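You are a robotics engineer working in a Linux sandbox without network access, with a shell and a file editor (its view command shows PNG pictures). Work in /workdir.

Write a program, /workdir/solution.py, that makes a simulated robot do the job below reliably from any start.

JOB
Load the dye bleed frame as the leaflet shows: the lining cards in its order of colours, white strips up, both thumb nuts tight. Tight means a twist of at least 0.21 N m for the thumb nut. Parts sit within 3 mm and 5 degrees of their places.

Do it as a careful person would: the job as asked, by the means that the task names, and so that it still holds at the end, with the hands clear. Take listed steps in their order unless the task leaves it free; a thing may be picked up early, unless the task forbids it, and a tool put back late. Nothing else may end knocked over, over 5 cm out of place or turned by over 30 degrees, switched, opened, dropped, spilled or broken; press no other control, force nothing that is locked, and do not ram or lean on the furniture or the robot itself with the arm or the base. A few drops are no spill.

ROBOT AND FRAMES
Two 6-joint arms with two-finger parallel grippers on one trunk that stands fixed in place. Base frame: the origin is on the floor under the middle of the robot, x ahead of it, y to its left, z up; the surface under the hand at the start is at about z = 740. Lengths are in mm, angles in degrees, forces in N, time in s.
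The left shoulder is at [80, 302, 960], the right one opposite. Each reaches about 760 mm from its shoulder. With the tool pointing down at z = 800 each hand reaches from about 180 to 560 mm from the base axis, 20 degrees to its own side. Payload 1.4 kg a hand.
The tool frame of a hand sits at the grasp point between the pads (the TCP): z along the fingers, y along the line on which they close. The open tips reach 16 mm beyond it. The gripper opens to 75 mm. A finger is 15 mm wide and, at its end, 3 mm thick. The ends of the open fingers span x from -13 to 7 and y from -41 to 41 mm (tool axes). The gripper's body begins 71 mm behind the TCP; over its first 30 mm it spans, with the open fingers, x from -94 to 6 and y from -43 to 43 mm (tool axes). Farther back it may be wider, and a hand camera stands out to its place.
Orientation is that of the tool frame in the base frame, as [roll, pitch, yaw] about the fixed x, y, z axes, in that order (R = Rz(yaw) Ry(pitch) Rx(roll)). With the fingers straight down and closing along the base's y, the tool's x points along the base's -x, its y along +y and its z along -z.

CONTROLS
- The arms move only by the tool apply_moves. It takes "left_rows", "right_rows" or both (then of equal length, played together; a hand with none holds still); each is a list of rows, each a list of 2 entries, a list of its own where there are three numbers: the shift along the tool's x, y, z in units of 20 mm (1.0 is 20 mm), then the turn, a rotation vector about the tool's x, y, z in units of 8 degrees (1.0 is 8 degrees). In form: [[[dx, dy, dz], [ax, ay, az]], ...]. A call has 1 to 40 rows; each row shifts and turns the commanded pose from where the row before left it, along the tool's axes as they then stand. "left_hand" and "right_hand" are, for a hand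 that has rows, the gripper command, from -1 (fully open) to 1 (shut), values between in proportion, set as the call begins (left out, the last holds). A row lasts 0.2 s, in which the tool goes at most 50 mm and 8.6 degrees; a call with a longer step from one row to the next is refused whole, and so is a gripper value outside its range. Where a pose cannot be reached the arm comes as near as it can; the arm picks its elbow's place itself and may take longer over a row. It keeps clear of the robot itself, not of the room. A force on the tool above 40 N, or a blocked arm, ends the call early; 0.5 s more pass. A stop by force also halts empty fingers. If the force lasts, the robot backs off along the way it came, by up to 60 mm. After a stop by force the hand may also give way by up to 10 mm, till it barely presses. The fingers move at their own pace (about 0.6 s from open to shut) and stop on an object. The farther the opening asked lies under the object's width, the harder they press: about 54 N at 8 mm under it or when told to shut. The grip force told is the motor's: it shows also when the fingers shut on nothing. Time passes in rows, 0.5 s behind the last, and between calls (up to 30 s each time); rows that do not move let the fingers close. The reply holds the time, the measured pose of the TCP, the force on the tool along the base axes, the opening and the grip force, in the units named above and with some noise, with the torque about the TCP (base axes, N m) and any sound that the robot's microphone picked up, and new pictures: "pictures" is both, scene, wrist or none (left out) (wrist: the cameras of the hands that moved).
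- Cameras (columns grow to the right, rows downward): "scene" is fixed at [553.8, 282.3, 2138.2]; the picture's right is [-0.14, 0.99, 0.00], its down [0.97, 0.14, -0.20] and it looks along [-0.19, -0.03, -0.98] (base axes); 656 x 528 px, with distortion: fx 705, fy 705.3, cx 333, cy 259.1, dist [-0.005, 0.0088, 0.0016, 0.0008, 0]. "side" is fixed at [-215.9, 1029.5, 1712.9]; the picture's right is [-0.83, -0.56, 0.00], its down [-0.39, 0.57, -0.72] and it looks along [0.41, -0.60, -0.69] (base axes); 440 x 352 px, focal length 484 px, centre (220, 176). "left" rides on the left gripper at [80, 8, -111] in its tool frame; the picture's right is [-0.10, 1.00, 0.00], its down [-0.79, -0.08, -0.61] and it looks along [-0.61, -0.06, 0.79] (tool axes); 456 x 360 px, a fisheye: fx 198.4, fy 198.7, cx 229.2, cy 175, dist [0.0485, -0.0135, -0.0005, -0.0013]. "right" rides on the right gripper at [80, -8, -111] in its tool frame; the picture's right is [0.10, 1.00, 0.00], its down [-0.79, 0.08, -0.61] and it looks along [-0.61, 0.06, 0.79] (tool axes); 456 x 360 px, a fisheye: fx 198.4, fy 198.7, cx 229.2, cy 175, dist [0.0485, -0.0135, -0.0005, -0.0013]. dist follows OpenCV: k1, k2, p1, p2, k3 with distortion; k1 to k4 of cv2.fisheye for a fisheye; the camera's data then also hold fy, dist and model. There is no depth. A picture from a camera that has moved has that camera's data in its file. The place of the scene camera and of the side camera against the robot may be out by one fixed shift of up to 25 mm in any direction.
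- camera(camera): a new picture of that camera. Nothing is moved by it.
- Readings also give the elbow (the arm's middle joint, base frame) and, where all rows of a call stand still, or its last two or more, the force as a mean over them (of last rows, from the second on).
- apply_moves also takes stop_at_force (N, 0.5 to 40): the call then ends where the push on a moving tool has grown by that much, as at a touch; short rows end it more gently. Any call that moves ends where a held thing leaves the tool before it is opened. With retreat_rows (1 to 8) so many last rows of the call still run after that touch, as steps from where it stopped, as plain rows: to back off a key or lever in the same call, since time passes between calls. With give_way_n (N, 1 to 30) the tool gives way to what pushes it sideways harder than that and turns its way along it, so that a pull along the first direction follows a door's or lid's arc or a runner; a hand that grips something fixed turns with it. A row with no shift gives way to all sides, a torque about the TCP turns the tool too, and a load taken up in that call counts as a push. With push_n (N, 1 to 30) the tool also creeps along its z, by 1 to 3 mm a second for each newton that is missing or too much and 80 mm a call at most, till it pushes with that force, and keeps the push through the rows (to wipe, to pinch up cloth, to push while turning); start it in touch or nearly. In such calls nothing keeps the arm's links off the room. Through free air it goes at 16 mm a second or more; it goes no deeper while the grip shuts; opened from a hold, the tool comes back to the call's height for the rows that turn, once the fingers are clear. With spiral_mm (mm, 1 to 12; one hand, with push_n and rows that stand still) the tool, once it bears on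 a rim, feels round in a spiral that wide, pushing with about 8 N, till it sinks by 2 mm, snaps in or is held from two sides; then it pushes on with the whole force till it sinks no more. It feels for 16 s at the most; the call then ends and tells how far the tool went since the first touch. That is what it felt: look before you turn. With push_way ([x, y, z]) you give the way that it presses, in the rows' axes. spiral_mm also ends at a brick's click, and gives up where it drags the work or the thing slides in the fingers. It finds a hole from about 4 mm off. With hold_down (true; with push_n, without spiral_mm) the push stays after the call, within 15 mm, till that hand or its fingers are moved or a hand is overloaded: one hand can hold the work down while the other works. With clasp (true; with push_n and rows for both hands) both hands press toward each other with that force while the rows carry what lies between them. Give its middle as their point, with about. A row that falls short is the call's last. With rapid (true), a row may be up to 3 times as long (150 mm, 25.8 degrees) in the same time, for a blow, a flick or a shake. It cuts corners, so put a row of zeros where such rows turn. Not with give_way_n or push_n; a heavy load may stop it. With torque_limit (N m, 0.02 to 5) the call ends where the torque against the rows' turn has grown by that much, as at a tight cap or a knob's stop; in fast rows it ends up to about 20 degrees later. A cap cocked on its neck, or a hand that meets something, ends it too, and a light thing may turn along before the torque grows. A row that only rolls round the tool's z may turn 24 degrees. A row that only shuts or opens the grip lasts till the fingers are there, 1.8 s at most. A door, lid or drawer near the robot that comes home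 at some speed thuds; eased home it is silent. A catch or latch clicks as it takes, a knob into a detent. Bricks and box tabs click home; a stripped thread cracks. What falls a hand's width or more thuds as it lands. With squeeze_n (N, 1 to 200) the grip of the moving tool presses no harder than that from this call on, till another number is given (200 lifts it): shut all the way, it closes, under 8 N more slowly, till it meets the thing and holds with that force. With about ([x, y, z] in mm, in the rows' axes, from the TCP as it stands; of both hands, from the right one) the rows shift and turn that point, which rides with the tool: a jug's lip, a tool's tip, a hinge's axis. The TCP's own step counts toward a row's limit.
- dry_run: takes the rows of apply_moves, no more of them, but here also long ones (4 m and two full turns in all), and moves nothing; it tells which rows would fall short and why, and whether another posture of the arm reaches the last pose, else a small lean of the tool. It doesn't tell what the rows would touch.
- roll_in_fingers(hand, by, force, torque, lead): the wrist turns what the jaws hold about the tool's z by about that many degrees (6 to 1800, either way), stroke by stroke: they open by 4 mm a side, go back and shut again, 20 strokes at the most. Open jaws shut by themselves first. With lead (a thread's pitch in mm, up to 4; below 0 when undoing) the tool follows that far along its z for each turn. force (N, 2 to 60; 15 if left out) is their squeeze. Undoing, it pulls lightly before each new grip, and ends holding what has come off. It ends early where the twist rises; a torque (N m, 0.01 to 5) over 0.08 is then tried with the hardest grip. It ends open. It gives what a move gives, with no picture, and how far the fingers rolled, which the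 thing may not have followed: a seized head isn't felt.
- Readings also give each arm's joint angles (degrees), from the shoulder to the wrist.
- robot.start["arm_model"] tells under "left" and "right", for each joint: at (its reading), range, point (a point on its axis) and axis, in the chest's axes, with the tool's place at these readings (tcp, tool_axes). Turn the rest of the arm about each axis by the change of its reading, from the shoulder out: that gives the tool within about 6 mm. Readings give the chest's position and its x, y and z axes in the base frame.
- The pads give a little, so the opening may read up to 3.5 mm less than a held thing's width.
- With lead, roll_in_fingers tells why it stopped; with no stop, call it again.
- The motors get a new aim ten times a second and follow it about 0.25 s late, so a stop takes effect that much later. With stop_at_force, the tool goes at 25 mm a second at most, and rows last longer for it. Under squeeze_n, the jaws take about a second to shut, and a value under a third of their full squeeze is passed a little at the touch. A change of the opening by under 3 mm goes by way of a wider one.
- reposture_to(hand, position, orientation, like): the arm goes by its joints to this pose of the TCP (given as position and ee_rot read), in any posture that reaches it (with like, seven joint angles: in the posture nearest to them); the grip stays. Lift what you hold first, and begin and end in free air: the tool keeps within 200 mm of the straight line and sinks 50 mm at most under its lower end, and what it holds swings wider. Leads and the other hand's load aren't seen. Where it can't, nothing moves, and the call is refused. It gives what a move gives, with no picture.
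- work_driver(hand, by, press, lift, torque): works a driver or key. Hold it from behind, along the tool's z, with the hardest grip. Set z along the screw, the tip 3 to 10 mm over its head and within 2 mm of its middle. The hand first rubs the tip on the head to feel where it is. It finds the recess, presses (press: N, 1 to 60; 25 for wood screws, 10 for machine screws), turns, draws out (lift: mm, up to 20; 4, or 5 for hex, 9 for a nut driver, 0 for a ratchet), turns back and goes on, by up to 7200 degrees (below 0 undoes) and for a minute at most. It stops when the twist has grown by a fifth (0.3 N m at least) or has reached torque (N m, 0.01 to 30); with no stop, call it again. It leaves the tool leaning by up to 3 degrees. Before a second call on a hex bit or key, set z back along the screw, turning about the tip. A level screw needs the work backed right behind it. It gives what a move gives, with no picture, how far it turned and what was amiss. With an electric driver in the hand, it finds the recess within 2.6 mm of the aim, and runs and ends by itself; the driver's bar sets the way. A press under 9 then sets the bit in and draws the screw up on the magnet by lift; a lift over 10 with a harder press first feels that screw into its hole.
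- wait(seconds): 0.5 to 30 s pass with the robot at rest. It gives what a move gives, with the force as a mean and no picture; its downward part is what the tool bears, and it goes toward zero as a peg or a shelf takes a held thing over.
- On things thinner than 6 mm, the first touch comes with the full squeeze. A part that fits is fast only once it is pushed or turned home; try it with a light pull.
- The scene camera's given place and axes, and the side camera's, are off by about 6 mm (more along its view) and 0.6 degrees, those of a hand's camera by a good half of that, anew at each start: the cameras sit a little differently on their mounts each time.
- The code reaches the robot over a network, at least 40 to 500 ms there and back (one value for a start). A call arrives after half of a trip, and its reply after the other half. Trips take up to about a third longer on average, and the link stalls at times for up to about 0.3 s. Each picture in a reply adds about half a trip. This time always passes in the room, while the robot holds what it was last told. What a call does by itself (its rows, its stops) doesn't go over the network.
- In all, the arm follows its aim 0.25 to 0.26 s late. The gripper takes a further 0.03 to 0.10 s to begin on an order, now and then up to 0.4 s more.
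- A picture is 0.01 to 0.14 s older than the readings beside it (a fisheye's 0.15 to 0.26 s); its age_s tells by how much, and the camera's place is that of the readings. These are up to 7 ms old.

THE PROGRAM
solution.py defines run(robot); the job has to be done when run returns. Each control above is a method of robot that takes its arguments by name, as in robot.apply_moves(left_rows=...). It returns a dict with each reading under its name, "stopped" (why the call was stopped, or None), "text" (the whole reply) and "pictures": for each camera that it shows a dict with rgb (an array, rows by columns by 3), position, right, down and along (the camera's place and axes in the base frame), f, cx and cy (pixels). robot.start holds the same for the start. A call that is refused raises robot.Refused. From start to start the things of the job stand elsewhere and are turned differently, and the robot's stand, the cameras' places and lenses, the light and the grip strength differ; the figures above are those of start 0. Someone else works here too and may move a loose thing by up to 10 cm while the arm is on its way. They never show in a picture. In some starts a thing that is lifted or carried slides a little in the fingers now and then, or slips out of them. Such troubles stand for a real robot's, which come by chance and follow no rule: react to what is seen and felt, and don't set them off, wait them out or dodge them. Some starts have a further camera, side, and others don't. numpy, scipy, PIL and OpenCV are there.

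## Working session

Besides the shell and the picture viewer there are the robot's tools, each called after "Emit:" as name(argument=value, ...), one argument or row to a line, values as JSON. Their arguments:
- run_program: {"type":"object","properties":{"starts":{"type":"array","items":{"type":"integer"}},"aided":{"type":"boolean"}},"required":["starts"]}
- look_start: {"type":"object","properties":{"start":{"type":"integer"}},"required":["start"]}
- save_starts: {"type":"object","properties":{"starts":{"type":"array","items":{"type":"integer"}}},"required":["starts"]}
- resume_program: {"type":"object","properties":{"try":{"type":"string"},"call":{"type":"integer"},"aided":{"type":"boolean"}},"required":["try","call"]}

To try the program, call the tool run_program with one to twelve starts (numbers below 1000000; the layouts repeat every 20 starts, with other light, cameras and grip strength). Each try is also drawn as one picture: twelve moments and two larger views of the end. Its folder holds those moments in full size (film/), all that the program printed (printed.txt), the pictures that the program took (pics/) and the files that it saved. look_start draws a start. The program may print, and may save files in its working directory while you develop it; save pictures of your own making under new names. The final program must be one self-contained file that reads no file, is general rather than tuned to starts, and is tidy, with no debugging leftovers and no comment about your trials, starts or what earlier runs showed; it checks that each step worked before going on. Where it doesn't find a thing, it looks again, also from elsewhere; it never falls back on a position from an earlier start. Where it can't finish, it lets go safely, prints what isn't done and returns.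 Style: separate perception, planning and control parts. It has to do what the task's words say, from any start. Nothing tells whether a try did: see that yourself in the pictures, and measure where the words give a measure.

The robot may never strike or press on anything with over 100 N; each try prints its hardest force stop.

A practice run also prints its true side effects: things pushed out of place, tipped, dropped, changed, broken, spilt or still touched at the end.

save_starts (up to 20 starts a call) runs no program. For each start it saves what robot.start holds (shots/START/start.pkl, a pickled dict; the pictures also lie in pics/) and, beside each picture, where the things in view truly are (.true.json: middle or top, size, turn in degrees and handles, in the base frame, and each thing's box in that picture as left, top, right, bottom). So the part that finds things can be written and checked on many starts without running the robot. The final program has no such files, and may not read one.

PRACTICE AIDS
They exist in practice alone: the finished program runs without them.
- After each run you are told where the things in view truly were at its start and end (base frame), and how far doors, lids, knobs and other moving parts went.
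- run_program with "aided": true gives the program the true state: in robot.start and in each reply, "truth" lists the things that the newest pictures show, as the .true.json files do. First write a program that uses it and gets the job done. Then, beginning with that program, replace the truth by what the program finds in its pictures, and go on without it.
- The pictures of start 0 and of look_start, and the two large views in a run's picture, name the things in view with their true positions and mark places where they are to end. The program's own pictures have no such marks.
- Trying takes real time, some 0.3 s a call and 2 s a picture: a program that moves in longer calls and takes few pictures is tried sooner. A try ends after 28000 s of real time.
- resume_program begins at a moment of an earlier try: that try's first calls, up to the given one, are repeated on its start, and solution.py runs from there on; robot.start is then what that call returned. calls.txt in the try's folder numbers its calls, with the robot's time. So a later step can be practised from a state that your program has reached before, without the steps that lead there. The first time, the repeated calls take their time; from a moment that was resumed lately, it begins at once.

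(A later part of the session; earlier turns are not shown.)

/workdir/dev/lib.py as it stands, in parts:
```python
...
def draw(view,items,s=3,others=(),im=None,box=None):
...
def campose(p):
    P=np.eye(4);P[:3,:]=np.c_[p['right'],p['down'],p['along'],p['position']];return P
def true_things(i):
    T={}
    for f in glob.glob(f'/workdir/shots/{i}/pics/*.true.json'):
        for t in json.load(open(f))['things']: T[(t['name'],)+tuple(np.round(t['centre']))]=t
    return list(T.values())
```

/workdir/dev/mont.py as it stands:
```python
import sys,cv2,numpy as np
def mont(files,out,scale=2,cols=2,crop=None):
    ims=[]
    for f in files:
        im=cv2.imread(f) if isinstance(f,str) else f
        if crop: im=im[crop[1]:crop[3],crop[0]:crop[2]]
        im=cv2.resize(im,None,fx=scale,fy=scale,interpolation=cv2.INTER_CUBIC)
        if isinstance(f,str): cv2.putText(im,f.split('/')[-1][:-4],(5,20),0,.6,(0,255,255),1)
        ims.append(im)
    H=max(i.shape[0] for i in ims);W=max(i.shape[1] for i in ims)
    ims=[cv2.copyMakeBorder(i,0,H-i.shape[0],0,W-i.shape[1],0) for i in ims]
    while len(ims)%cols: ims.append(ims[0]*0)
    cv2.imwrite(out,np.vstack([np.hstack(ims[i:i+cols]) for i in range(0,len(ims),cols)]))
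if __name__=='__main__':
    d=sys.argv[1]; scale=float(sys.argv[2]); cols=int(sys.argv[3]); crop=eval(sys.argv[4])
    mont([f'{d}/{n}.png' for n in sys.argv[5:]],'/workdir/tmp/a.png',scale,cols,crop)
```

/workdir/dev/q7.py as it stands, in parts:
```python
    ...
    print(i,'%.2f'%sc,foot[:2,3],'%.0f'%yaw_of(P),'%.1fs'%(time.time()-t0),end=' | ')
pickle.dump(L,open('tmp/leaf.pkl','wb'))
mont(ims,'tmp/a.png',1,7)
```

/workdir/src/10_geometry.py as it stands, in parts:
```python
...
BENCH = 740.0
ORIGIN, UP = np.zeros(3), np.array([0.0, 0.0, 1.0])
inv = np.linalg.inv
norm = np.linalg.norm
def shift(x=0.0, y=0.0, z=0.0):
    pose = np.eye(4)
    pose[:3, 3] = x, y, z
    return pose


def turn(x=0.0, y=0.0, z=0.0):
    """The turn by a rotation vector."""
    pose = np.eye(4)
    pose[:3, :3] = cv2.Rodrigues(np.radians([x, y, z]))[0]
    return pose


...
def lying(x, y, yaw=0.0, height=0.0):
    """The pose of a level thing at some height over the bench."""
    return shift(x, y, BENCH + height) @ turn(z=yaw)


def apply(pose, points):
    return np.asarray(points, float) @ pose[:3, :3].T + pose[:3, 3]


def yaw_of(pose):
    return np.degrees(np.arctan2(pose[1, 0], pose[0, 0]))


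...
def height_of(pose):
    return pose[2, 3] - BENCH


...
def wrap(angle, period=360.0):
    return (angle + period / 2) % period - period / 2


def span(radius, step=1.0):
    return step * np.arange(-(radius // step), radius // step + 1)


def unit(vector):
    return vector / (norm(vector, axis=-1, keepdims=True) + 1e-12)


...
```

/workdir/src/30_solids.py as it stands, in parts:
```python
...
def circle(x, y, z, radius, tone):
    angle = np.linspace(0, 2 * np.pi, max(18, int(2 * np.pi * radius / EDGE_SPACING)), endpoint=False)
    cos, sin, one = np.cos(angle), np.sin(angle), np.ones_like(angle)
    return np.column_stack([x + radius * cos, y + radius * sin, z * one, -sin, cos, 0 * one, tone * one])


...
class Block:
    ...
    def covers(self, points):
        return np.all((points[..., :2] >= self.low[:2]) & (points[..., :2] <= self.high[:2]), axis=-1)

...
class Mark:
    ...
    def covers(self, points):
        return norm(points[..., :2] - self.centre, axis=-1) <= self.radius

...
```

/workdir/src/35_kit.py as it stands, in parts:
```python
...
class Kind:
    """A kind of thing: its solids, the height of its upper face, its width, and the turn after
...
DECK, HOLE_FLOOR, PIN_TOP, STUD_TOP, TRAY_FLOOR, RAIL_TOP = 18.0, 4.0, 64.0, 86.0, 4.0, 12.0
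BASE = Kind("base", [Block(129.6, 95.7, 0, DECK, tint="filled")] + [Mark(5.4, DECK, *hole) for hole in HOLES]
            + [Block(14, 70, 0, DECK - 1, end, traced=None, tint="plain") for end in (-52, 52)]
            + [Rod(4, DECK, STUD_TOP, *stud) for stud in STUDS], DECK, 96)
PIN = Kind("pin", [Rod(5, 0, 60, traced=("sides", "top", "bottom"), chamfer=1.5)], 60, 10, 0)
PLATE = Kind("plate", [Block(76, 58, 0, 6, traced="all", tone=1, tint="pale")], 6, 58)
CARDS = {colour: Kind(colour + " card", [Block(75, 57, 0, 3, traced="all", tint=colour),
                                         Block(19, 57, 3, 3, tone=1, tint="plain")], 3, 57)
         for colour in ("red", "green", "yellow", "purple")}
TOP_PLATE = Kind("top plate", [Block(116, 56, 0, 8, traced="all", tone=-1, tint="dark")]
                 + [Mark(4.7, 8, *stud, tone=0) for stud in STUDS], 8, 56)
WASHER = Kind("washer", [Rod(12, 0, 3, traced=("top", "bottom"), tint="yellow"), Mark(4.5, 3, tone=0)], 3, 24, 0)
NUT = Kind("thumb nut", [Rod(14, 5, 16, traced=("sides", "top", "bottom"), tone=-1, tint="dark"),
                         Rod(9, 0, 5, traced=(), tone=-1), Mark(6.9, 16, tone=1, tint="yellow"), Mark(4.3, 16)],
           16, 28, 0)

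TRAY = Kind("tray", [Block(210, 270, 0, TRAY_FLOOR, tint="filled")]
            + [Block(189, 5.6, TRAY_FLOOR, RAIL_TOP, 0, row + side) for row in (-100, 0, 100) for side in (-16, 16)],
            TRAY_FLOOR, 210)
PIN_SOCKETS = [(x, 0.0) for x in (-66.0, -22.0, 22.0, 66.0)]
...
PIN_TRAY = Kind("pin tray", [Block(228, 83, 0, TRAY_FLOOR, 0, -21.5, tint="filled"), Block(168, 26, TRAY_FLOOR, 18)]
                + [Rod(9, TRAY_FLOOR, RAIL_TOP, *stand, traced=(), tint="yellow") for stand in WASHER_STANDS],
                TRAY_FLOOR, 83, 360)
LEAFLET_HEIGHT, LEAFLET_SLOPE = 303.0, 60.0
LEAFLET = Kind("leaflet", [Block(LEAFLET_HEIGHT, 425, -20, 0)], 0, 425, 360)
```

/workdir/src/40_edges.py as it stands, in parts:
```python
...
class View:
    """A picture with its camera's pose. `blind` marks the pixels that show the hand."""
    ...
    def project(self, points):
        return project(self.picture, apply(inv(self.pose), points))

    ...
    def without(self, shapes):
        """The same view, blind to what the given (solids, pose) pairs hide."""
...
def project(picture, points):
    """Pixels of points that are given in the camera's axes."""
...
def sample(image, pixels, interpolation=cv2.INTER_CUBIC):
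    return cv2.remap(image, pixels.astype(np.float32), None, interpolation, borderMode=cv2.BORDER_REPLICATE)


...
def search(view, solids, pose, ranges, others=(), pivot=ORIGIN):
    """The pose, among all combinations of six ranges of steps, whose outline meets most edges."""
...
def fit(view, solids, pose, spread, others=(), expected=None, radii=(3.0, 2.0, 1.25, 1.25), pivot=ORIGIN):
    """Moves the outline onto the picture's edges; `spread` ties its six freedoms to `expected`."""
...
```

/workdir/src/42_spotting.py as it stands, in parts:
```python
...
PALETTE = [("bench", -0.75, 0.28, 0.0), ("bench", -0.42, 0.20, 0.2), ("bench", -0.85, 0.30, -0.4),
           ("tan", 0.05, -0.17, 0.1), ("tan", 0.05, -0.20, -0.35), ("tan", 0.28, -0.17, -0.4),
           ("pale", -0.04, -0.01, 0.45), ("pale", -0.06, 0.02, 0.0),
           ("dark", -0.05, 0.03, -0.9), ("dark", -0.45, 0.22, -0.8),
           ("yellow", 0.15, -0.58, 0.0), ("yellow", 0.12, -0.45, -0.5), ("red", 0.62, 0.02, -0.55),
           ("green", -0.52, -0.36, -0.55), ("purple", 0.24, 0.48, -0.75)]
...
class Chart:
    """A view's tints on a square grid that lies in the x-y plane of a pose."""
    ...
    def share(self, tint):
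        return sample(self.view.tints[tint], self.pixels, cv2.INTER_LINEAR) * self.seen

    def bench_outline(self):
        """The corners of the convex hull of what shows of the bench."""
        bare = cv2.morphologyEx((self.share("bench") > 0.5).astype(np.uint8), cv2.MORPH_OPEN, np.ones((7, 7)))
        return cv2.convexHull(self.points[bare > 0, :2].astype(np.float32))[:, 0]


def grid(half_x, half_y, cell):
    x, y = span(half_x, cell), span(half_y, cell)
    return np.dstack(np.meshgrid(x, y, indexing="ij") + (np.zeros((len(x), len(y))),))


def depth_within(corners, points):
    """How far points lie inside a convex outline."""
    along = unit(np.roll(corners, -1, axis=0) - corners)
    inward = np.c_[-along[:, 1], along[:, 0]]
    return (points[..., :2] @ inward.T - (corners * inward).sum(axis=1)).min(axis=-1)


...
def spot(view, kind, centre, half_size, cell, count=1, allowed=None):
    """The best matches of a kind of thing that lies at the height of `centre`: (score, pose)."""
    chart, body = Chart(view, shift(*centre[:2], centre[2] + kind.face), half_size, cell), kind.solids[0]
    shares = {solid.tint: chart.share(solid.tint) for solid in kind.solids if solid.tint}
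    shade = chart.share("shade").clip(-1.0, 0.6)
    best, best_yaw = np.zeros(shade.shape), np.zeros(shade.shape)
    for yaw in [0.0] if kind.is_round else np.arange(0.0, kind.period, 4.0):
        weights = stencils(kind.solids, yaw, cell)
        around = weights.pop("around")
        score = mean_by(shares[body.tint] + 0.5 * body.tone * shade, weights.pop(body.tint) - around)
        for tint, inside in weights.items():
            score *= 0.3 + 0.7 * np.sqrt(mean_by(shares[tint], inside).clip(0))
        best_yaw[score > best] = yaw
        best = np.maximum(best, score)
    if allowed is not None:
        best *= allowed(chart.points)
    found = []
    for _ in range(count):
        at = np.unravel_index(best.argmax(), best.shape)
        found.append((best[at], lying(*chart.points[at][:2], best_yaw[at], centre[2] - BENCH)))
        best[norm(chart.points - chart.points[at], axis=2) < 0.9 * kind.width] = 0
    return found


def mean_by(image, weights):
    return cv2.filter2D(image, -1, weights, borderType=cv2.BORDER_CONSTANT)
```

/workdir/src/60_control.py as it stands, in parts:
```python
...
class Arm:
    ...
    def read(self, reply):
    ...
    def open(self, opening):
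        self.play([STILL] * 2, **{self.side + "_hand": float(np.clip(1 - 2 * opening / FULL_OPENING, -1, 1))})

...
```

View /workdir/tmp/a.png

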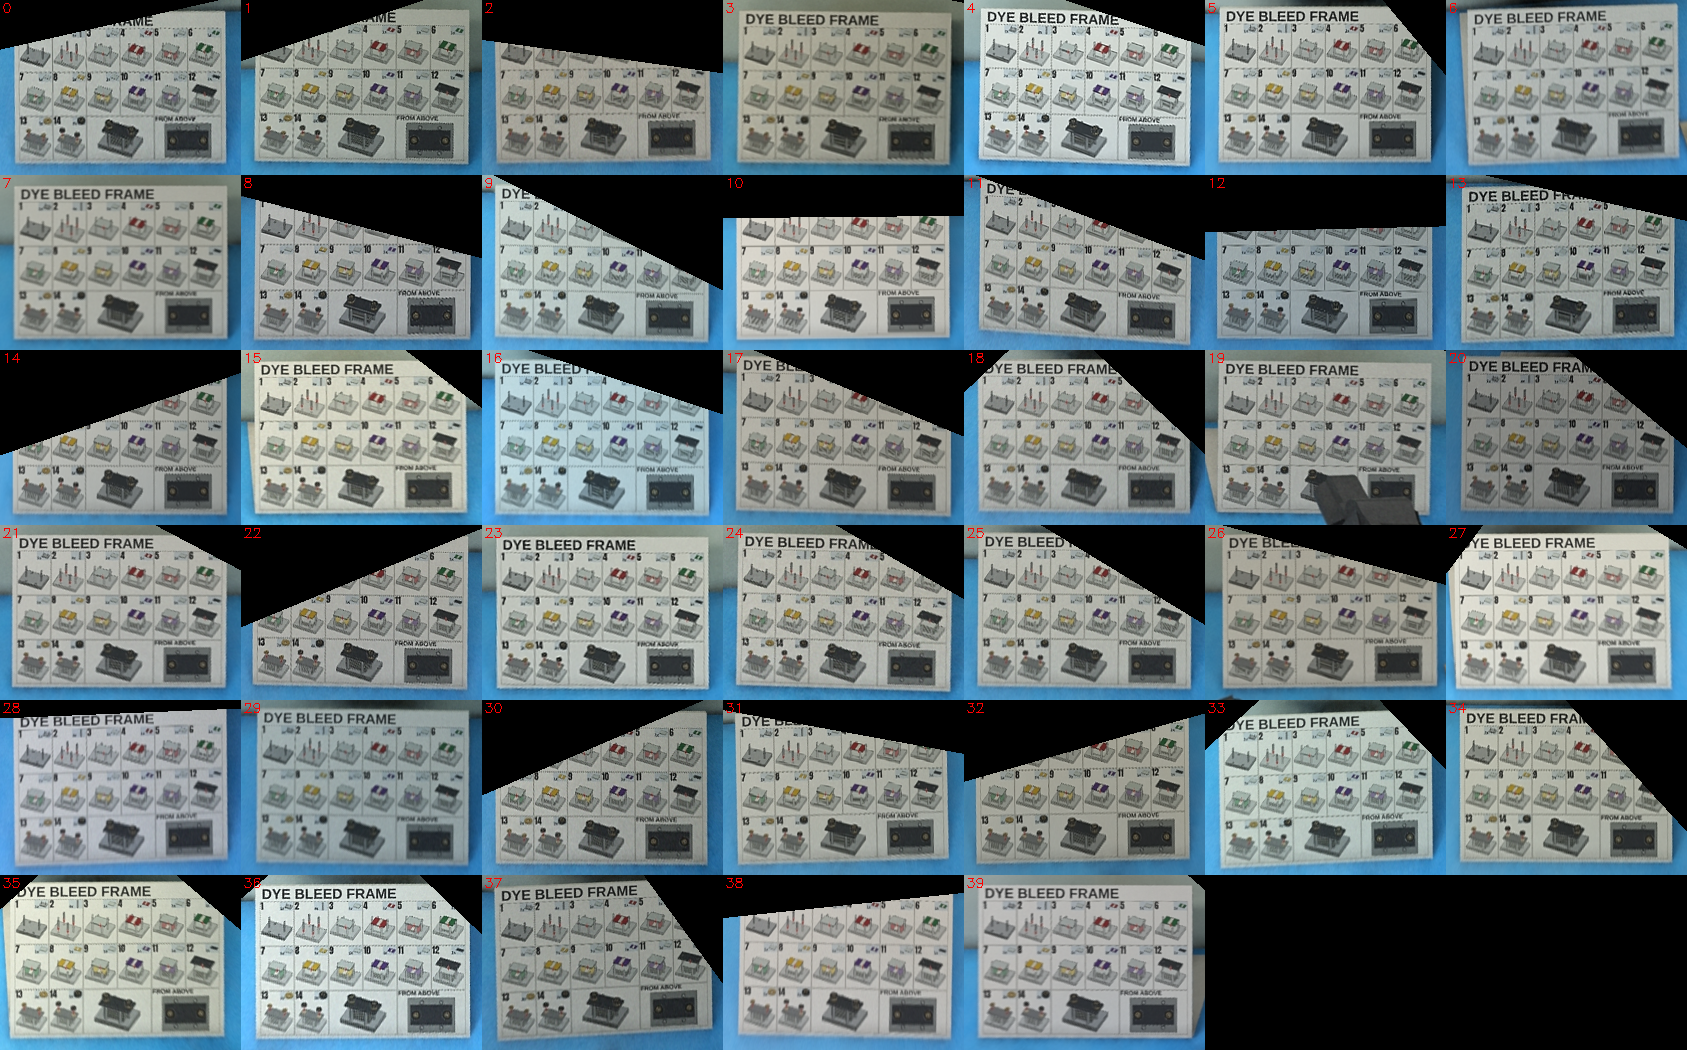

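```bash
cd /workdir && cat > src/47_world.py <<'E'
# ======================================================================================
# Perception: what lies where on the bench, and what the leaflet says.
# ======================================================================================

BENCH_MIDDLE, BENCH_EXTENT = np.array([470.0, 0.0, BENCH]), (330, 900)
LEAST_MATCH, LEAST_SUPPORT = 0.2, 0.55


class Trouble(Exception):
    """Something is not as it should be."""


def spot_leaflet(view):
    """The leaflet's pose, from its foot: a wide filled strip with bare bench before and beside it."""
    chart = Chart(view, shift(*BENCH_MIDDLE), (400, 900), 4)
    filled, seen, found = chart.share("filled"), chart.seen.astype(np.float32), []
    for yaw in span(12, 3):
        x, y, _ = np.moveaxis(apply(turn(z=-yaw), grid(100, 280, 4)), -1, 0)
        beyond = np.abs(y) - LEAFLET.width / 2
        areas = [(x > 0) & (x < 40) & (beyond < 0), (x < 0) & (x > -20) & (beyond < 0),
                 (x > 0) & (x < 24) & (beyond > 10) & (beyond < 40)]
        strip, front, flanks = (mean_by(filled, weights) / mean_by(seen, weights).clip(0.5)
                                for weights in ((area / area.sum()).astype(np.float32) for area in areas))
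        score = (strip - front - 0.5 * flanks) * (chart.points[..., 0] > 500)
        at = np.unravel_index(score.argmax(), score.shape)
        found.append((score[at], lying(*chart.points[at][:2], yaw)))
    return max(found, key=lambda match: match[0])[1] @ turn(y=-LEAFLET_SLOPE) @ shift(x=LEAFLET_HEIGHT / 2)


def read_leaflet(view, pose):
    """The cards' colours in the order of the leaflet's pictures, or None if it cannot be read."""
    chart = Chart(view, pose, (135, 205), 2)
    colour = np.log(sample(view.rgb, chart.pixels, cv2.INTER_LINEAR) + 8.0)
    hue = (colour[..., [0, 2]] - colour[..., [1]]).astype(np.float32)
    hue -= np.median(hue[chart.seen], axis=0) if chart.seen.any() else 0
    places = {}
    for name, red, blue, _ in PALETTE:
        if name in CARDS and name not in places:
            way = unit(np.array([red, blue]))
            purity = (hue @ way - 1.5 * np.abs(hue @ [-way[1], way[0]])).clip(0) * chart.seen
            patches = cv2.blur(purity, (15, 7))
            if patches.max() < 0.05:
                return None
            places[name] = apply(inv(pose), chart.points[np.unravel_index(patches.argmax(), patches.shape)])
    if chart.seen[len(chart.seen) // 3:-10].mean() < 0.97:
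        return None
    top = max(place[0] for place in places.values())
    return sorted(places, key=lambda name: (round((top - places[name][0]) / LEAFLET_ROW), -places[name][1]))


class Thing:
    def __init__(self, kind, pose):
        self.kind, self.pose = kind, pose

    @property
    def shape(self):
        return self.kind.solids, self.pose


class World:
    """The things on the bench, and the parts that are built in, with their poses on the base."""

    def __init__(self):
        self.outline = self.leaflet = self.base = None
        self.trays, self.loose, self.built = [], [], []
        self.full_sockets = list(PIN_SOCKETS)

    def frame(self):
        return [self.base.shape] + [(kind.solids, self.base.pose @ seat) for kind, seat in self.built]

    def shapes(self, but=None):
        things = [self.leaflet] + self.trays + self.loose
        return self.frame()[but is self.base:] + [thing.shape for thing in things if thing is not but]

    def shapes_near(self, thing):
        return [shape for shape in self.shapes(thing) if norm((shape[1] - thing.pose)[:2, 3]) < 200]

    def floor(self, points, shapes):
        """The height of the highest of the shapes under each point."""
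        heights = np.zeros(len(points))
        for solids, pose in shapes:
            local = apply(inv(pose), points)
            for solid in solids:
                heights = np.maximum(heights, solid.covers(local) * (height_of(pose) + solid.top))
        return heights

    def on_bench(self, kind):
        return lambda points: depth_within(self.outline, points) > kind.width / 2 - 25

    def survey(self, view):
        """Finds everything anew in a picture of the whole bench."""
        self.outline = Chart(view, shift(*BENCH_MIDDLE), BENCH_EXTENT, 4).bench_outline()
        self.leaflet = Thing(LEAFLET, spot_leaflet(view))
        view = view.without([self.leaflet.shape])
        found = self.spot(view, BASE, 1, 3)
        if not found:
            raise Trouble("the base is not to be seen")
        self.base, = found
        view = view.without(self.frame())
        self.trays = self.spot(view, TRAY, 2, 4)
        self.trays += self.spot(view.without([tray.shape for tray in self.trays]), PIN_TRAY, 1, 3)
        self.loose = []
        for kind, count in LOOSE_PARTS.items():
            count -= sum(built is kind for built, _ in self.built)
            parts = self.spot(view, kind, count, 1.5 if kind.is_round else 3, RAIL_TOP * (kind is not NUT))
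            view = view.without([part.shape for part in parts])
            self.loose += [self.rested(part, view) for part in parts]
        self.place_pins()

    def spot(self, view, kind, count, cell, height=0.0):
        matches = spot(view, kind, BENCH_MIDDLE + height * UP, BENCH_EXTENT, cell, count, self.on_bench(kind))
        return [Thing(kind, pose) for score, pose in matches if score > LEAST_MATCH]

    def place_pins(self):
        self.loose = [thing for thing in self.loose if thing.kind is not PIN]
        for tray in self.trays:
            if tray.kind is PIN_TRAY:
                self.loose += [Thing(PIN, tray.pose @ shift(*socket, TRAY_FLOOR)) for socket in self.full_sockets]

    def rested(self, thing, view):
        """Moves a thing along the line of sight until it rests on the tray or bench beneath it."""
        feet = apply(thing.pose, circle(0, 0, 0, 0.3 * thing.kind.width, 0)[:, :3])
        height = np.percentile(self.floor(feet, [tray.shape for tray in self.trays]), 80, method="higher")
        sight = thing.pose[:3, 3] - view.pose[:3, 3]
        thing.pose = shift(*sight * (height - height_of(thing.pose)) / sight[2]) @ thing.pose
        return thing

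    def locate(self, view, thing, doubt, hidden_by=()):
        """The fit of a level thing that lies within `doubt` mm of its pose, or None."""
        kind, pose, others = thing.kind, thing.pose, self.shapes_near(thing) + list(hidden_by)
        if doubt > 12 and kind.solids[0].tint:
            size = doubt + kind.solids[0].reach + 15
            (score, pose), = spot(view.without(hidden_by), kind, thing.pose[:3, 3], (size, size), size / 70, 1,
                                  lambda points: norm(points[..., :2] - thing.pose[:2, 3], axis=-1) < doubt)
            if score < LEAST_MATCH:
                return None
            pose, doubt = pose @ turn(z=whole_turns(kind, yaw_of(thing.pose) - yaw_of(pose))), 5 + size / 40
        steps = span(doubt, max(1.0, doubt / 10))
        start = search(view, kind.solids, pose, [steps, steps, [0], [0], [0], [0] if kind.is_round else span(4, 1)],
                       others)
        found = fit(view, kind.solids, start, [6, 6, 2, 0.5, 0.5, 0.01 if kind.is_round else 4], others)
        return found if found.support > LEAST_SUPPORT else None


def whole_turns(kind, angle):
    """The turn nearest to the angle after which the thing looks the same."""
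    return angle if kind.is_round else angle - wrap(angle, kind.period)


E
python3 - <<'E'
f='/workdir/src/35_kit.py'
s=open(f).read()
s=s.replace("LEAFLET_HEIGHT, LEAFLET_SLOPE = 303.0, 60.0","LEAFLET_HEIGHT, LEAFLET_SLOPE, LEAFLET_ROW = 303.0, 60.0, 88.0")
s=s.replace("\nTRAY = Kind(","LOOSE_PARTS = {**dict.fromkeys(CARDS.values(), 1), TOP_PLATE: 1, PLATE: 5, NUT: 2, WASHER: 2}\n\nTRAY = Kind(",1)
open(f,'w').write(s)
f='/workdir/src/42_spotting.py'
s=open(f).read()
s=s.replace("shares[body.tint] + 0.5 * body.tone * shade","shares[body.tint] + 0.6 * body.tone * shade")
open(f,'w').write(s)
E
cat > dev/q8.py <<'E'
exec(open('/workdir/dev/lib.py').read())
_spot=spot;SC=[]
def spot(view,kind,c,h,cell,count=1,allowed=None):
    F=_spot(view,kind,c,h,cell,count+1,allowed);SC.append(kind.name[:3]+' '+'/'.join('%.0f'%(100*f[0]) for f in F[-2:]));return F[:count]
ims=[];Ws={}
for i in map(int,sys.argv[1:]):
    s=start(i);p=s['pictures']['scene'];v=View(p,campose(p));t0=time.time();W=World();SC.clear()
    try: W.survey(v)
    except Trouble as e: print(i,e);continue
    print(i,'%.0fs'%(time.time()-t0),' '.join(SC),''.join(c[0] for c in read_leaflet(v,W.leaflet.pose) or '-'))
    im=draw(v,W.shapes(),2);c=(v.project(W.base.pose[:3,3]+[-80,-60,0])*2);ims.append(cv2.getRectSubPix(im,(1000,800),tuple(map(float,c))))
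mont(ims[:6],'tmp/a.png',.9,2)
E
rm -f tmp/a.png; python3 dev/q8.py 6 7 8 9 12 16 0 1 2 3 4 5 10 11 13 14 15 17 18 19 20 21 22 23 24 26 27 28 29 33 35 36 38 39
```

```text
6 5s bas 95/71 tra 96/38 pin 90/33 red 91/39 gre 91/39 yel 94/43 pur 89/36 top 127/76 pla 116/30 thu 63/23 was 95/14 rgyp
7 5s bas 96/68 tra 69/29 pin 90/33 red 89/39 gre 91/39 yel 89/45 pur 91/42 top 140/84 pla 82/77 thu 26/24 was 90/19 rgyp
8 6s bas 91/73 tra 93/31 pin 73/29 red 94/38 gre 96/43 yel 92/47 pur 95/38 top 129/80 pla 116/69 thu 23/21 was 93/16 -
9 5s bas 89/70 tra 99/37 pin 96/36 red 91/38 gre 94/42 yel 93/43 pur 93/35 top 123/81 pla 110/30 thu 31/22 was 94/17 -
12 6s bas 95/71 tra 89/37 pin 91/34 red 94/41 gre 94/39 yel 93/46 pur 95/39 top 119/91 pla 99/71 thu 23/23 was 95/14 -
16 6s bas 97/71 tra 85/37 pin 90/30 red 89/41 gre 93/45 yel 95/41 pur 90/42 top 127/84 pla 69/68 thu 74/24 was 95/10 -
0 6s bas 96/70 tra 82/24 pin 75/28 red 92/38 gre 11/9 yel 93/44 pur 43/25 top 123/96 pla 111/90 thu 82/24 was 96/9 -
1 5s bas 97/69 tra 73/49 pin 99/37 red 93/43 gre 94/38 yel 90/42 pur 93/44 top 143/95 pla 75/74 thu 87/30 was 88/19 -
2 6s bas 68/65 tra 85/42 pin 32/29 red 93/45 gre 92/44 yel 88/40 pur 94/45 top 119/94 pla 119/74 thu 23/21 was 21/21 -
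3 5s bas 99/71 tra 83/54 pin 71/34 red 85/40 gre 89/39 yel 77/41 pur 85/40 top 142/103 pla 98/84 thu 70/25 was 69/29 rgyp
4 6s bas 85/69 tra 80/42 pin 73/37 red 91/38 gre 94/40 yel 91/39 pur 90/40 top 144/103 pla 95/83 thu 23/22 was 97/13 rgyp
5 6s bas 58/52 tra 71/20 pin 36/21 red 62/29 gre 46/19 yel 88/33 pur 73/25 top 83/76 pla 87/63 thu 42/32 was 24/22 rgyp
10 5s bas 95/73 tra 84/22 pin 76/32 red 95/39 gre 82/37 yel 91/43 pur 75/29 top 137/83 pla 96/92 thu 26/21 was 93/18 -
11 6s bas 71/63 tra 87/43 pin 67/22 red 95/40 gre 87/40 yel 95/42 pur 94/38 top 109/88 pla 127/48 thu 42/24 was 94/12 -
13 5s bas 89/75 tra 79/39 pin 85/30 red 90/34 gre 88/37 yel 96/44 pur 94/38 top 126/88 pla 75/70 thu 73/28 was 90/12 rgyp
14 5s bas 87/72 tra 86/33 pin 79/28 red 94/37 gre 95/38 yel 90/43 pur 94/39 top 134/83 pla 82/37 thu 42/28 was 94/17 -
15 5s bas 96/71 tra 77/41 pin 95/35 red 31/14 gre 90/39 yel 59/37 pur 37/16 top 141/77 pla 102/94 thu 57/30 was 81/14 rgyp
17 6s bas 82/75 tra 85/32 pin 68/32 red 91/37 gre 94/39 yel 89/46 pur 94/43 top 126/77 pla 95/65 thu 22/20 was 81/41 -
18 5s bas 72/60 tra 94/35 pin 64/26 red 94/37 gre 92/36 yel 92/42 pur 93/40 top 124/93 pla 124/50 thu 41/24 was 19/17 -
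19 6s bas 70/66 tra 58/52 pin 84/29 red 86/43 gre 44/37 yel 64/37 pur 65/16 top 142/94 pla 119/88 thu 22/22 was 91/13 rgyp
20 5s bas 73/72 tra 81/31 pin 60/24 red 94/37 gre 60/29 yel 92/45 pur 94/34 top 120/80 pla 124/47 thu 72/27 was 92/13 -
21 5s bas 87/72 tra 73/22 pin 72/35 red 91/42 gre 89/39 yel 89/46 pur 92/40 top 144/83 pla 86/80 thu 94/26 was 92/19 rgyp
22 6s bas 85/72 tra 80/31 pin 84/33 red 93/39 gre 81/34 yel 94/43 pur 88/30 top 123/85 pla 87/68 thu 33/30 was 95/14 -
23 6s bas 85/69 tra 75/36 pin 77/36 red 90/35 gre 91/43 yel 88/37 pur 92/38 top 142/99 pla 57/52 thu 67/28 was 93/15 rgyp
24 5s bas 96/69 tra 76/25 pin 82/37 red 91/37 gre 93/37 yel 87/46 pur 91/43 top 143/86 pla 100/81 thu 22/21 was 94/20 -
26 5s bas 84/68 tra 70/45 pin 78/33 red 78/32 gre 56/38 yel 86/39 pur 0/0 top 143/86 pla 100/94 thu 26/26 was 82/21 -
27 5s bas 92/70 tra 88/37 pin 94/36 red 89/40 gre 90/42 yel 90/45 pur 89/41 top 130/100 pla 106/38 thu 54/28 was 94/19 rgyp
28 5s bas 89/71 tra 96/31 pin 80/32 red 92/41 gre 90/44 yel 94/46 pur 93/40 top 126/79 pla 57/56 thu 23/23 was 82/13 rgyp
29 5s bas 91/68 tra 99/37 pin 98/34 red 91/37 gre 92/42 yel 93/43 pur 92/35 top 125/65 pla 104/40 thu 33/18 was 83/13 rgyp
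33 5s bas 89/70 tra 77/37 pin 55/22 red 90/38 gre 94/39 yel 97/45 pur 91/39 top 129/92 pla 116/106 thu 51/24 was 15/7 rgyp
35 5s bas 92/72 tra 83/26 pin 77/35 red 90/44 gre 94/41 yel 81/40 pur 79/35 top 128/79 pla 90/60 thu 19/19 was 91/19 rgyp
36 5s bas 91/72 tra 96/39 pin 84/32 red 92/37 gre 95/41 yel 95/44 pur 93/37 top 121/93 pla 107/62 thu 44/24 was 84/13 rgyp
38 6s bas 80/71 tra 97/37 pin 94/30 red 95/40 gre 91/42 yel 95/41 pur 93/43 top 111/46 pla 119/31 thu 42/20 was 95/14 -
39 5s bas 80/67 tra 70/56 pin 89/39 red 93/39 gre 91/37 yel 92/44 pur 91/37 top 143/109 pla 84/68 thu 83/31 was 87/15 rgyp
```

View /workdir/tmp/a.png

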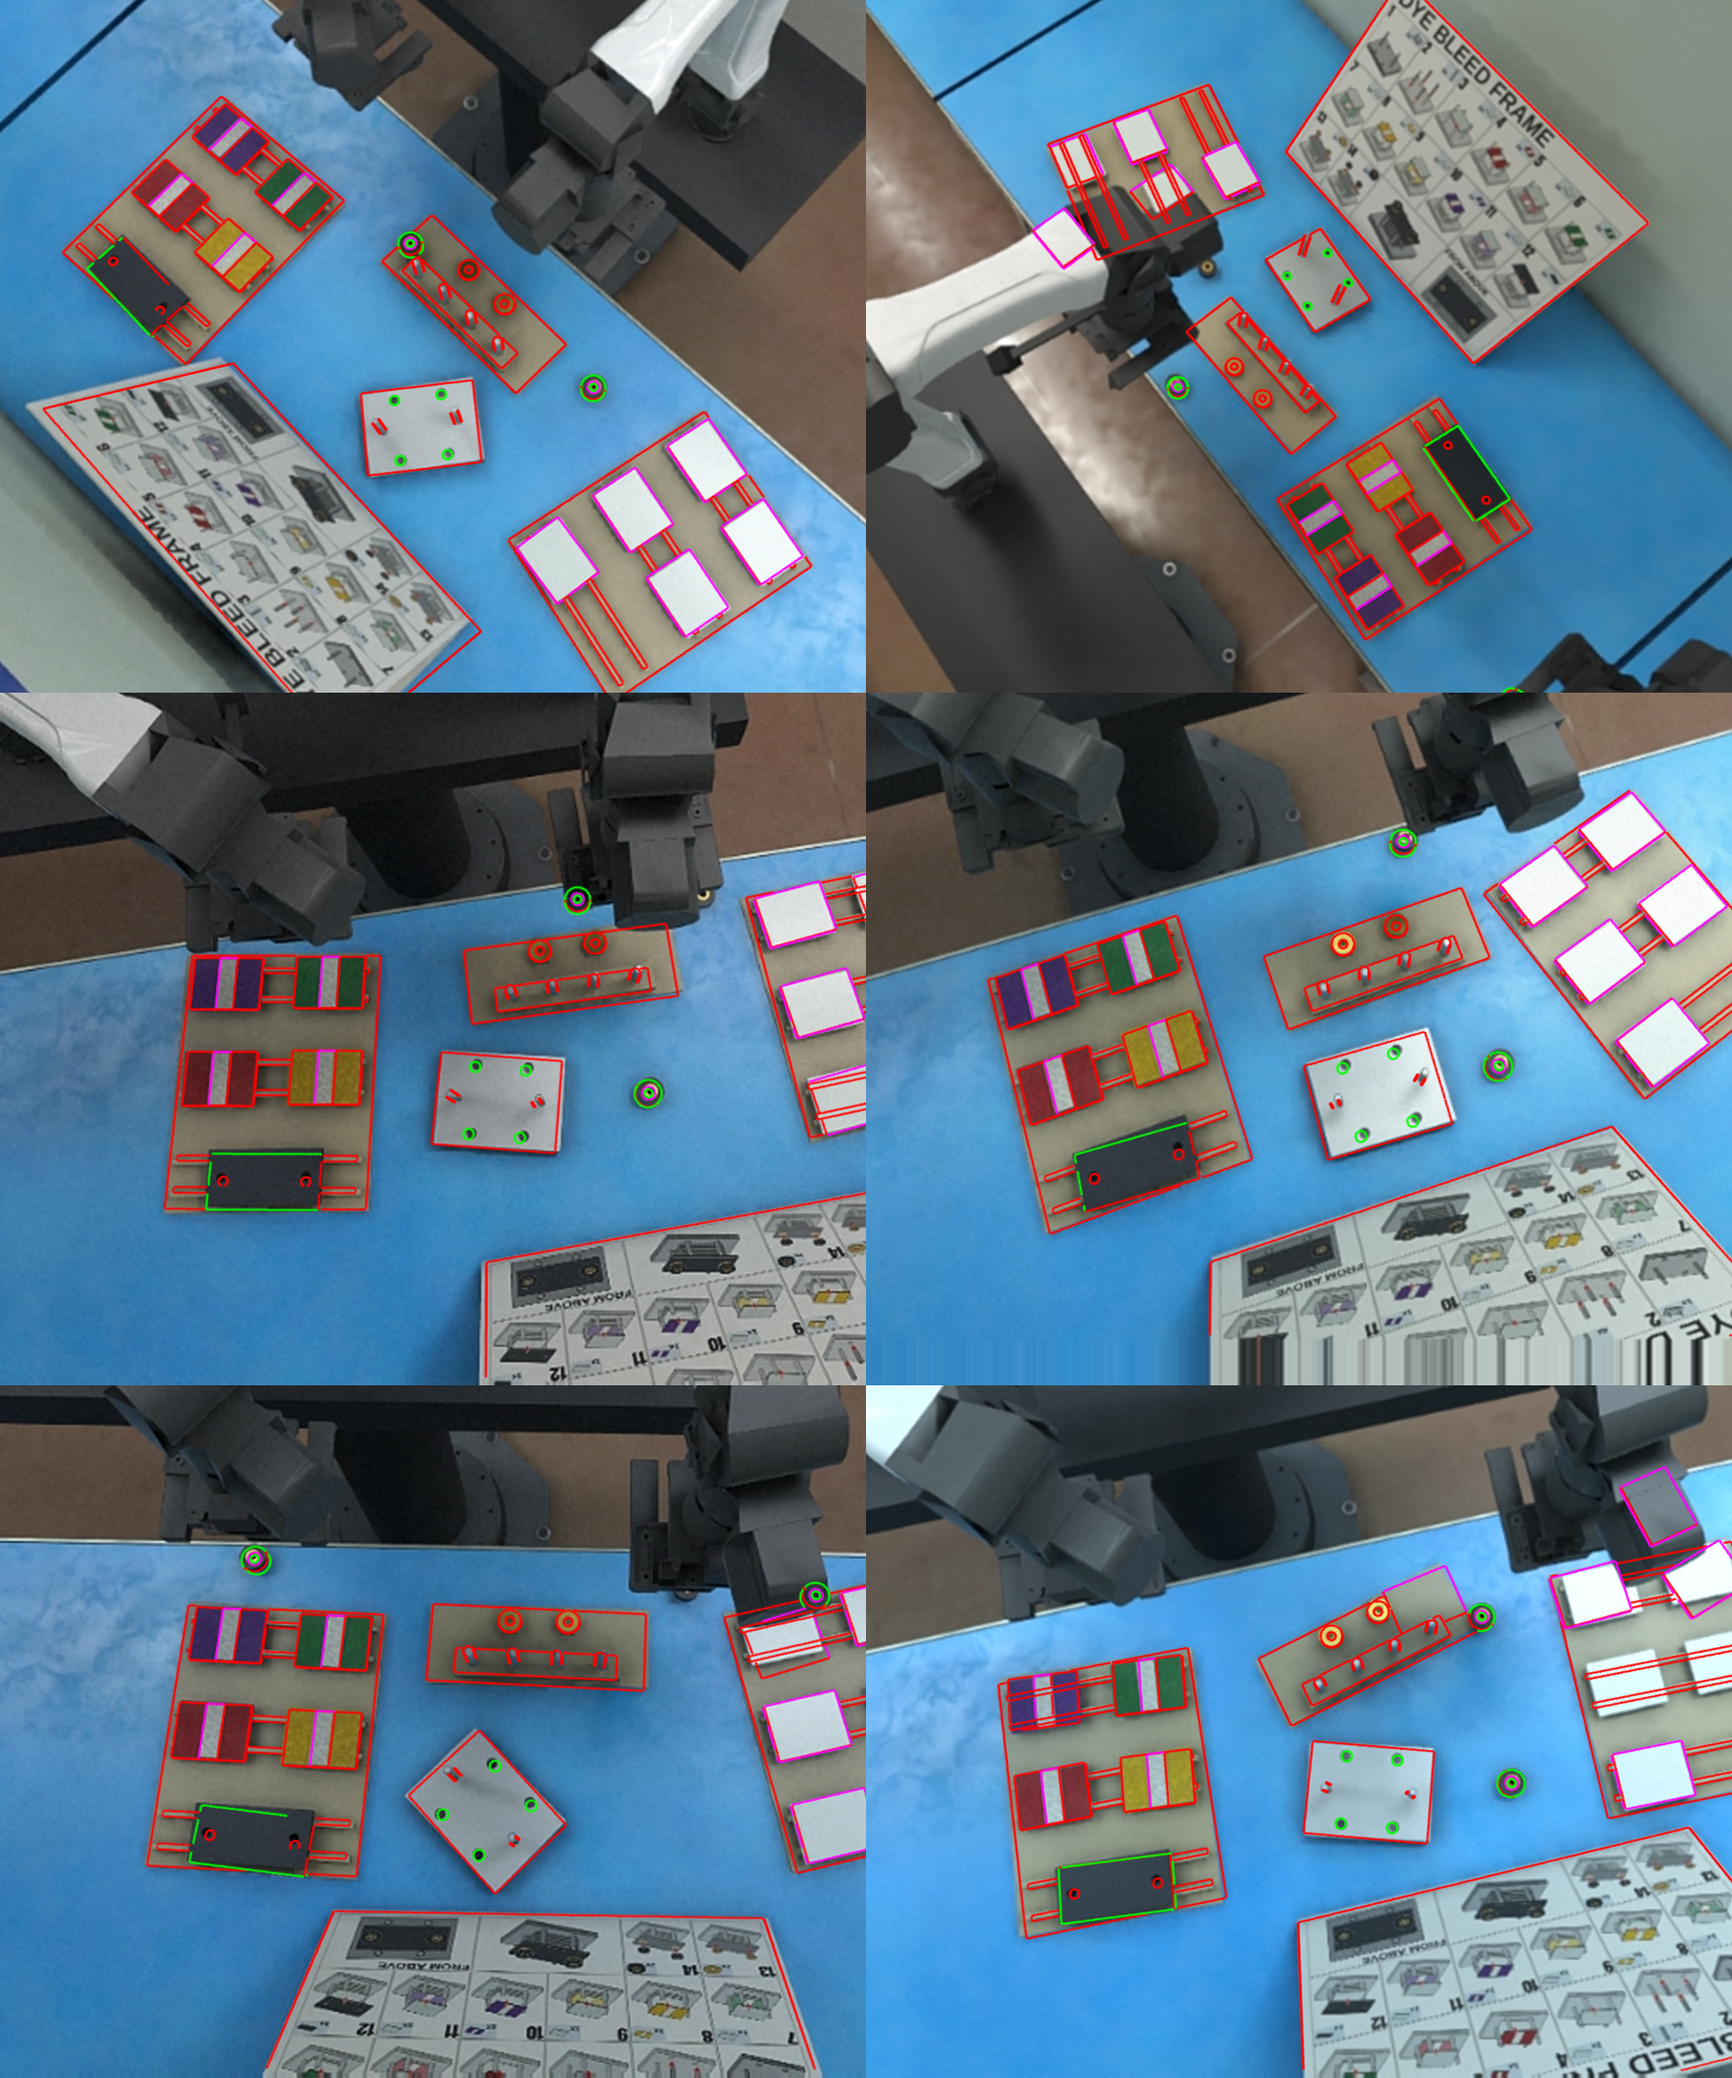

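```bash
cd /workdir && cat > dev/q9.py <<'E'
exec(open('/workdir/dev/lib.py').read())
COL=dict(bench=(200,120,40),tan=(120,170,200),floor=(60,70,130),pale=(255,255,255),dark=(30,30,30),yellow=(0,220,255),red=(0,0,255),green=(0,160,0),purple=(200,0,150))
ims=[]
for i in map(int,sys.argv[1:]):
    s=start(i);p=s['pictures']['scene'];v=View(p,campose(p))
    ch=Chart(v,shift(450,200,745),(240,520),2.5);im=sum(ch.share(t)[...,None]*np.array(COL[t]) for t in TINTS).astype(np.uint8)
    ims+=[sample(v.rgb,ch.pixels)[...,::-1].copy(),im]
    for t in true_things(i):
        if t['name']=='acrylic plate' and 0: pass
mont(ims,'tmp/a.png',1,4)
E
rm -f tmp/a.png; python3 dev/q9.py 16 23 28 7 13 1 21 39 22 33
```

```text
(no output)
```

View /workdir/tmp/a.png

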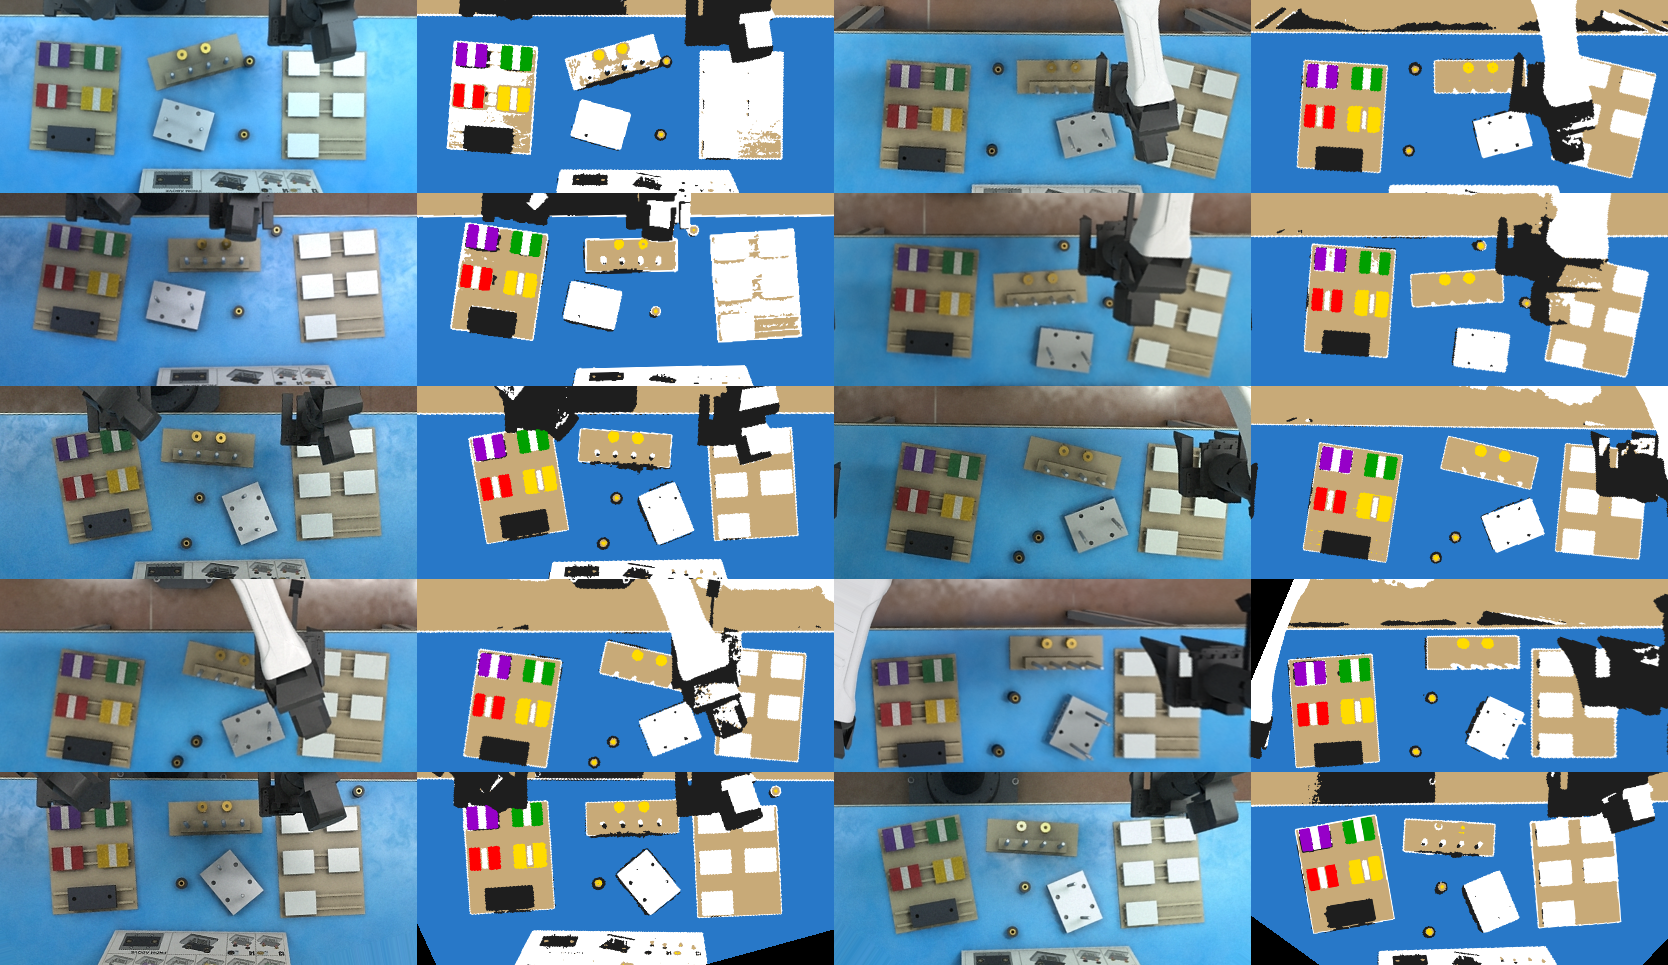

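```bash
cd /workdir && cat > dev/q10.py <<'E'
exec(open('/workdir/dev/lib.py').read())
L=pickle.load(open('tmp/leaf.pkl','rb'));R=[]
for i in range(40):
    s=start(i);p=s['pictures']['scene'];v=View(p,campose(p))
    red, green, blue = np.moveaxis(cv2.GaussianBlur(v.rgb.astype(np.float32), (0, 0), 0.6) + 4, -1, 0)
    col=np.dstack([np.log(red/green),np.log(blue/green),np.log(0.3 * red + 0.59 * green + 0.11 * blue)]).astype(np.float32)
    b=col[(blue > 1.5 * red) & (green > 1.2 * red) & (blue > 70)];bm=np.median(b,0);b20=np.median(b[b[:,0]<np.percentile(b[:,0],40)],0)
    ch=Chart(v,L[i],(130,190),3);c=sample(col,ch.pixels,1)[ch.seen];paper=np.median(c[c[:,2]>np.median(c[:,2])],0)
    W=World();W.outline=Chart(v, shift(*BENCH_MIDDLE), BENCH_EXTENT, 4).bench_outline();T=W.spot(v.without([(LEAFLET.solids,L[i])]),TRAY,2,4);T.sort(key=lambda t:t.pose[1,3])
    tr=[np.median(sample(col,v.project(apply(t.pose,[[x,y,4] for x in span(80,10) for y in(-50,50)]))[None],1)[0],0) for t in T]
    R.append(np.r_[bm,b20,paper,tr[0],tr[1]])
    if i%3==1 or i in(16,28,33): print(i,R[-1])
R=np.array(R);print(R.mean(0),R.std(0))
for k in range(3): print(k,'paper-bench',(R[:,6+k]-R[:,k]).std().round(3),'paper-b20',(R[:,6+k]-R[:,3+k]).std().round(3),'tray-bench',(R[:,12+k]-R[:,k]).std().round(3),'tray-paper',(R[:,12+k]-R[:,6+k]).std().round(3))
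E
python3 dev/q10.py
```

```text
1 [-0.81  0.27  4.7  -0.89  0.29  4.63 -0.03 -0.06  5.11  0.04 -0.25  4.69  0.03 -0.23  4.99]
4 [-0.8   0.31  5.04 -0.87  0.33  5.01 -0.04 -0.02  5.37  0.04 -0.2   4.98  0.03 -0.17  5.17]
7 [-0.78  0.29  4.78 -0.86  0.31  4.72 -0.01 -0.05  5.14  0.07 -0.24  4.73  0.06 -0.22  5.01]
10 [-0.67  0.26  4.97 -0.79  0.3   4.87  0.01 -0.04  5.29  0.08 -0.2   4.94  0.07 -0.16  5.26]
13 [-0.67  0.28  4.85 -0.79  0.32  4.78 -0.04 -0.03  5.11  0.03 -0.18  4.88  0.02 -0.15  5.04]
16 [-0.76  0.33  5.02 -0.91  0.37  4.95 -0.13  0.03  5.29 -0.08 -0.11  5.03 -0.07 -0.08  5.22]
19 [-0.81  0.3   4.81 -0.87  0.32  4.77 -0.01 -0.04  5.13  0.07 -0.22  4.76  0.06 -0.22  4.97]
22 [-0.62  0.28  4.87 -0.74  0.31  4.79 -0.01 -0.03  5.14  0.06 -0.17  4.9   0.06 -0.15  5.06]
25 [-0.64  0.27  4.93 -0.76  0.29  4.87 -0.01 -0.05  5.2   0.05 -0.19  4.83  0.05 -0.16  5.08]
28 [-0.64  0.34  4.84 -0.81  0.39  4.76 -0.02  0.03  5.21  0.03 -0.1   4.71  0.04 -0.07  5.19]
31 [-0.62  0.25  4.88 -0.75  0.29  4.83 -0.01 -0.06  5.17  0.04 -0.19  4.92  0.05 -0.16  5.09]
33 [-0.63  0.26  5.01 -0.78  0.3   4.89 -0.07 -0.04  5.28 -0.01 -0.19  4.9  -0.01 -0.15  5.24]
34 [-0.52  0.21  4.98 -0.65  0.24  4.94 -0.01 -0.07  5.18  0.05 -0.24  4.82  0.04 -0.18  5.11]
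37 [-0.62  0.28  4.86 -0.72  0.3   4.82 -0.03 -0.03  5.05  0.04 -0.19  4.75  0.03 -0.15  4.96]
[-0.67  0.28  4.89 -0.8   0.31  4.79 -0.02 -0.04  5.18  0.05 -0.2   4.83  0.04 -0.16  5.1 ] [0.08 0.03 0.12 0.07 0.03 0.15 0.03 0.03 0.1  0.03 0.04 0.16 0.03 0.04 0.12]
0 paper-bench 0.086 paper-b20 0.074 tray-bench 0.091 tray-paper 0.006
1 paper-bench 0.016 paper-b20 0.016 tray-bench 0.038 tray-paper 0.024
2 paper-bench 0.063 paper-b20 0.118 tray-bench 0.088 tray-paper 0.069
```

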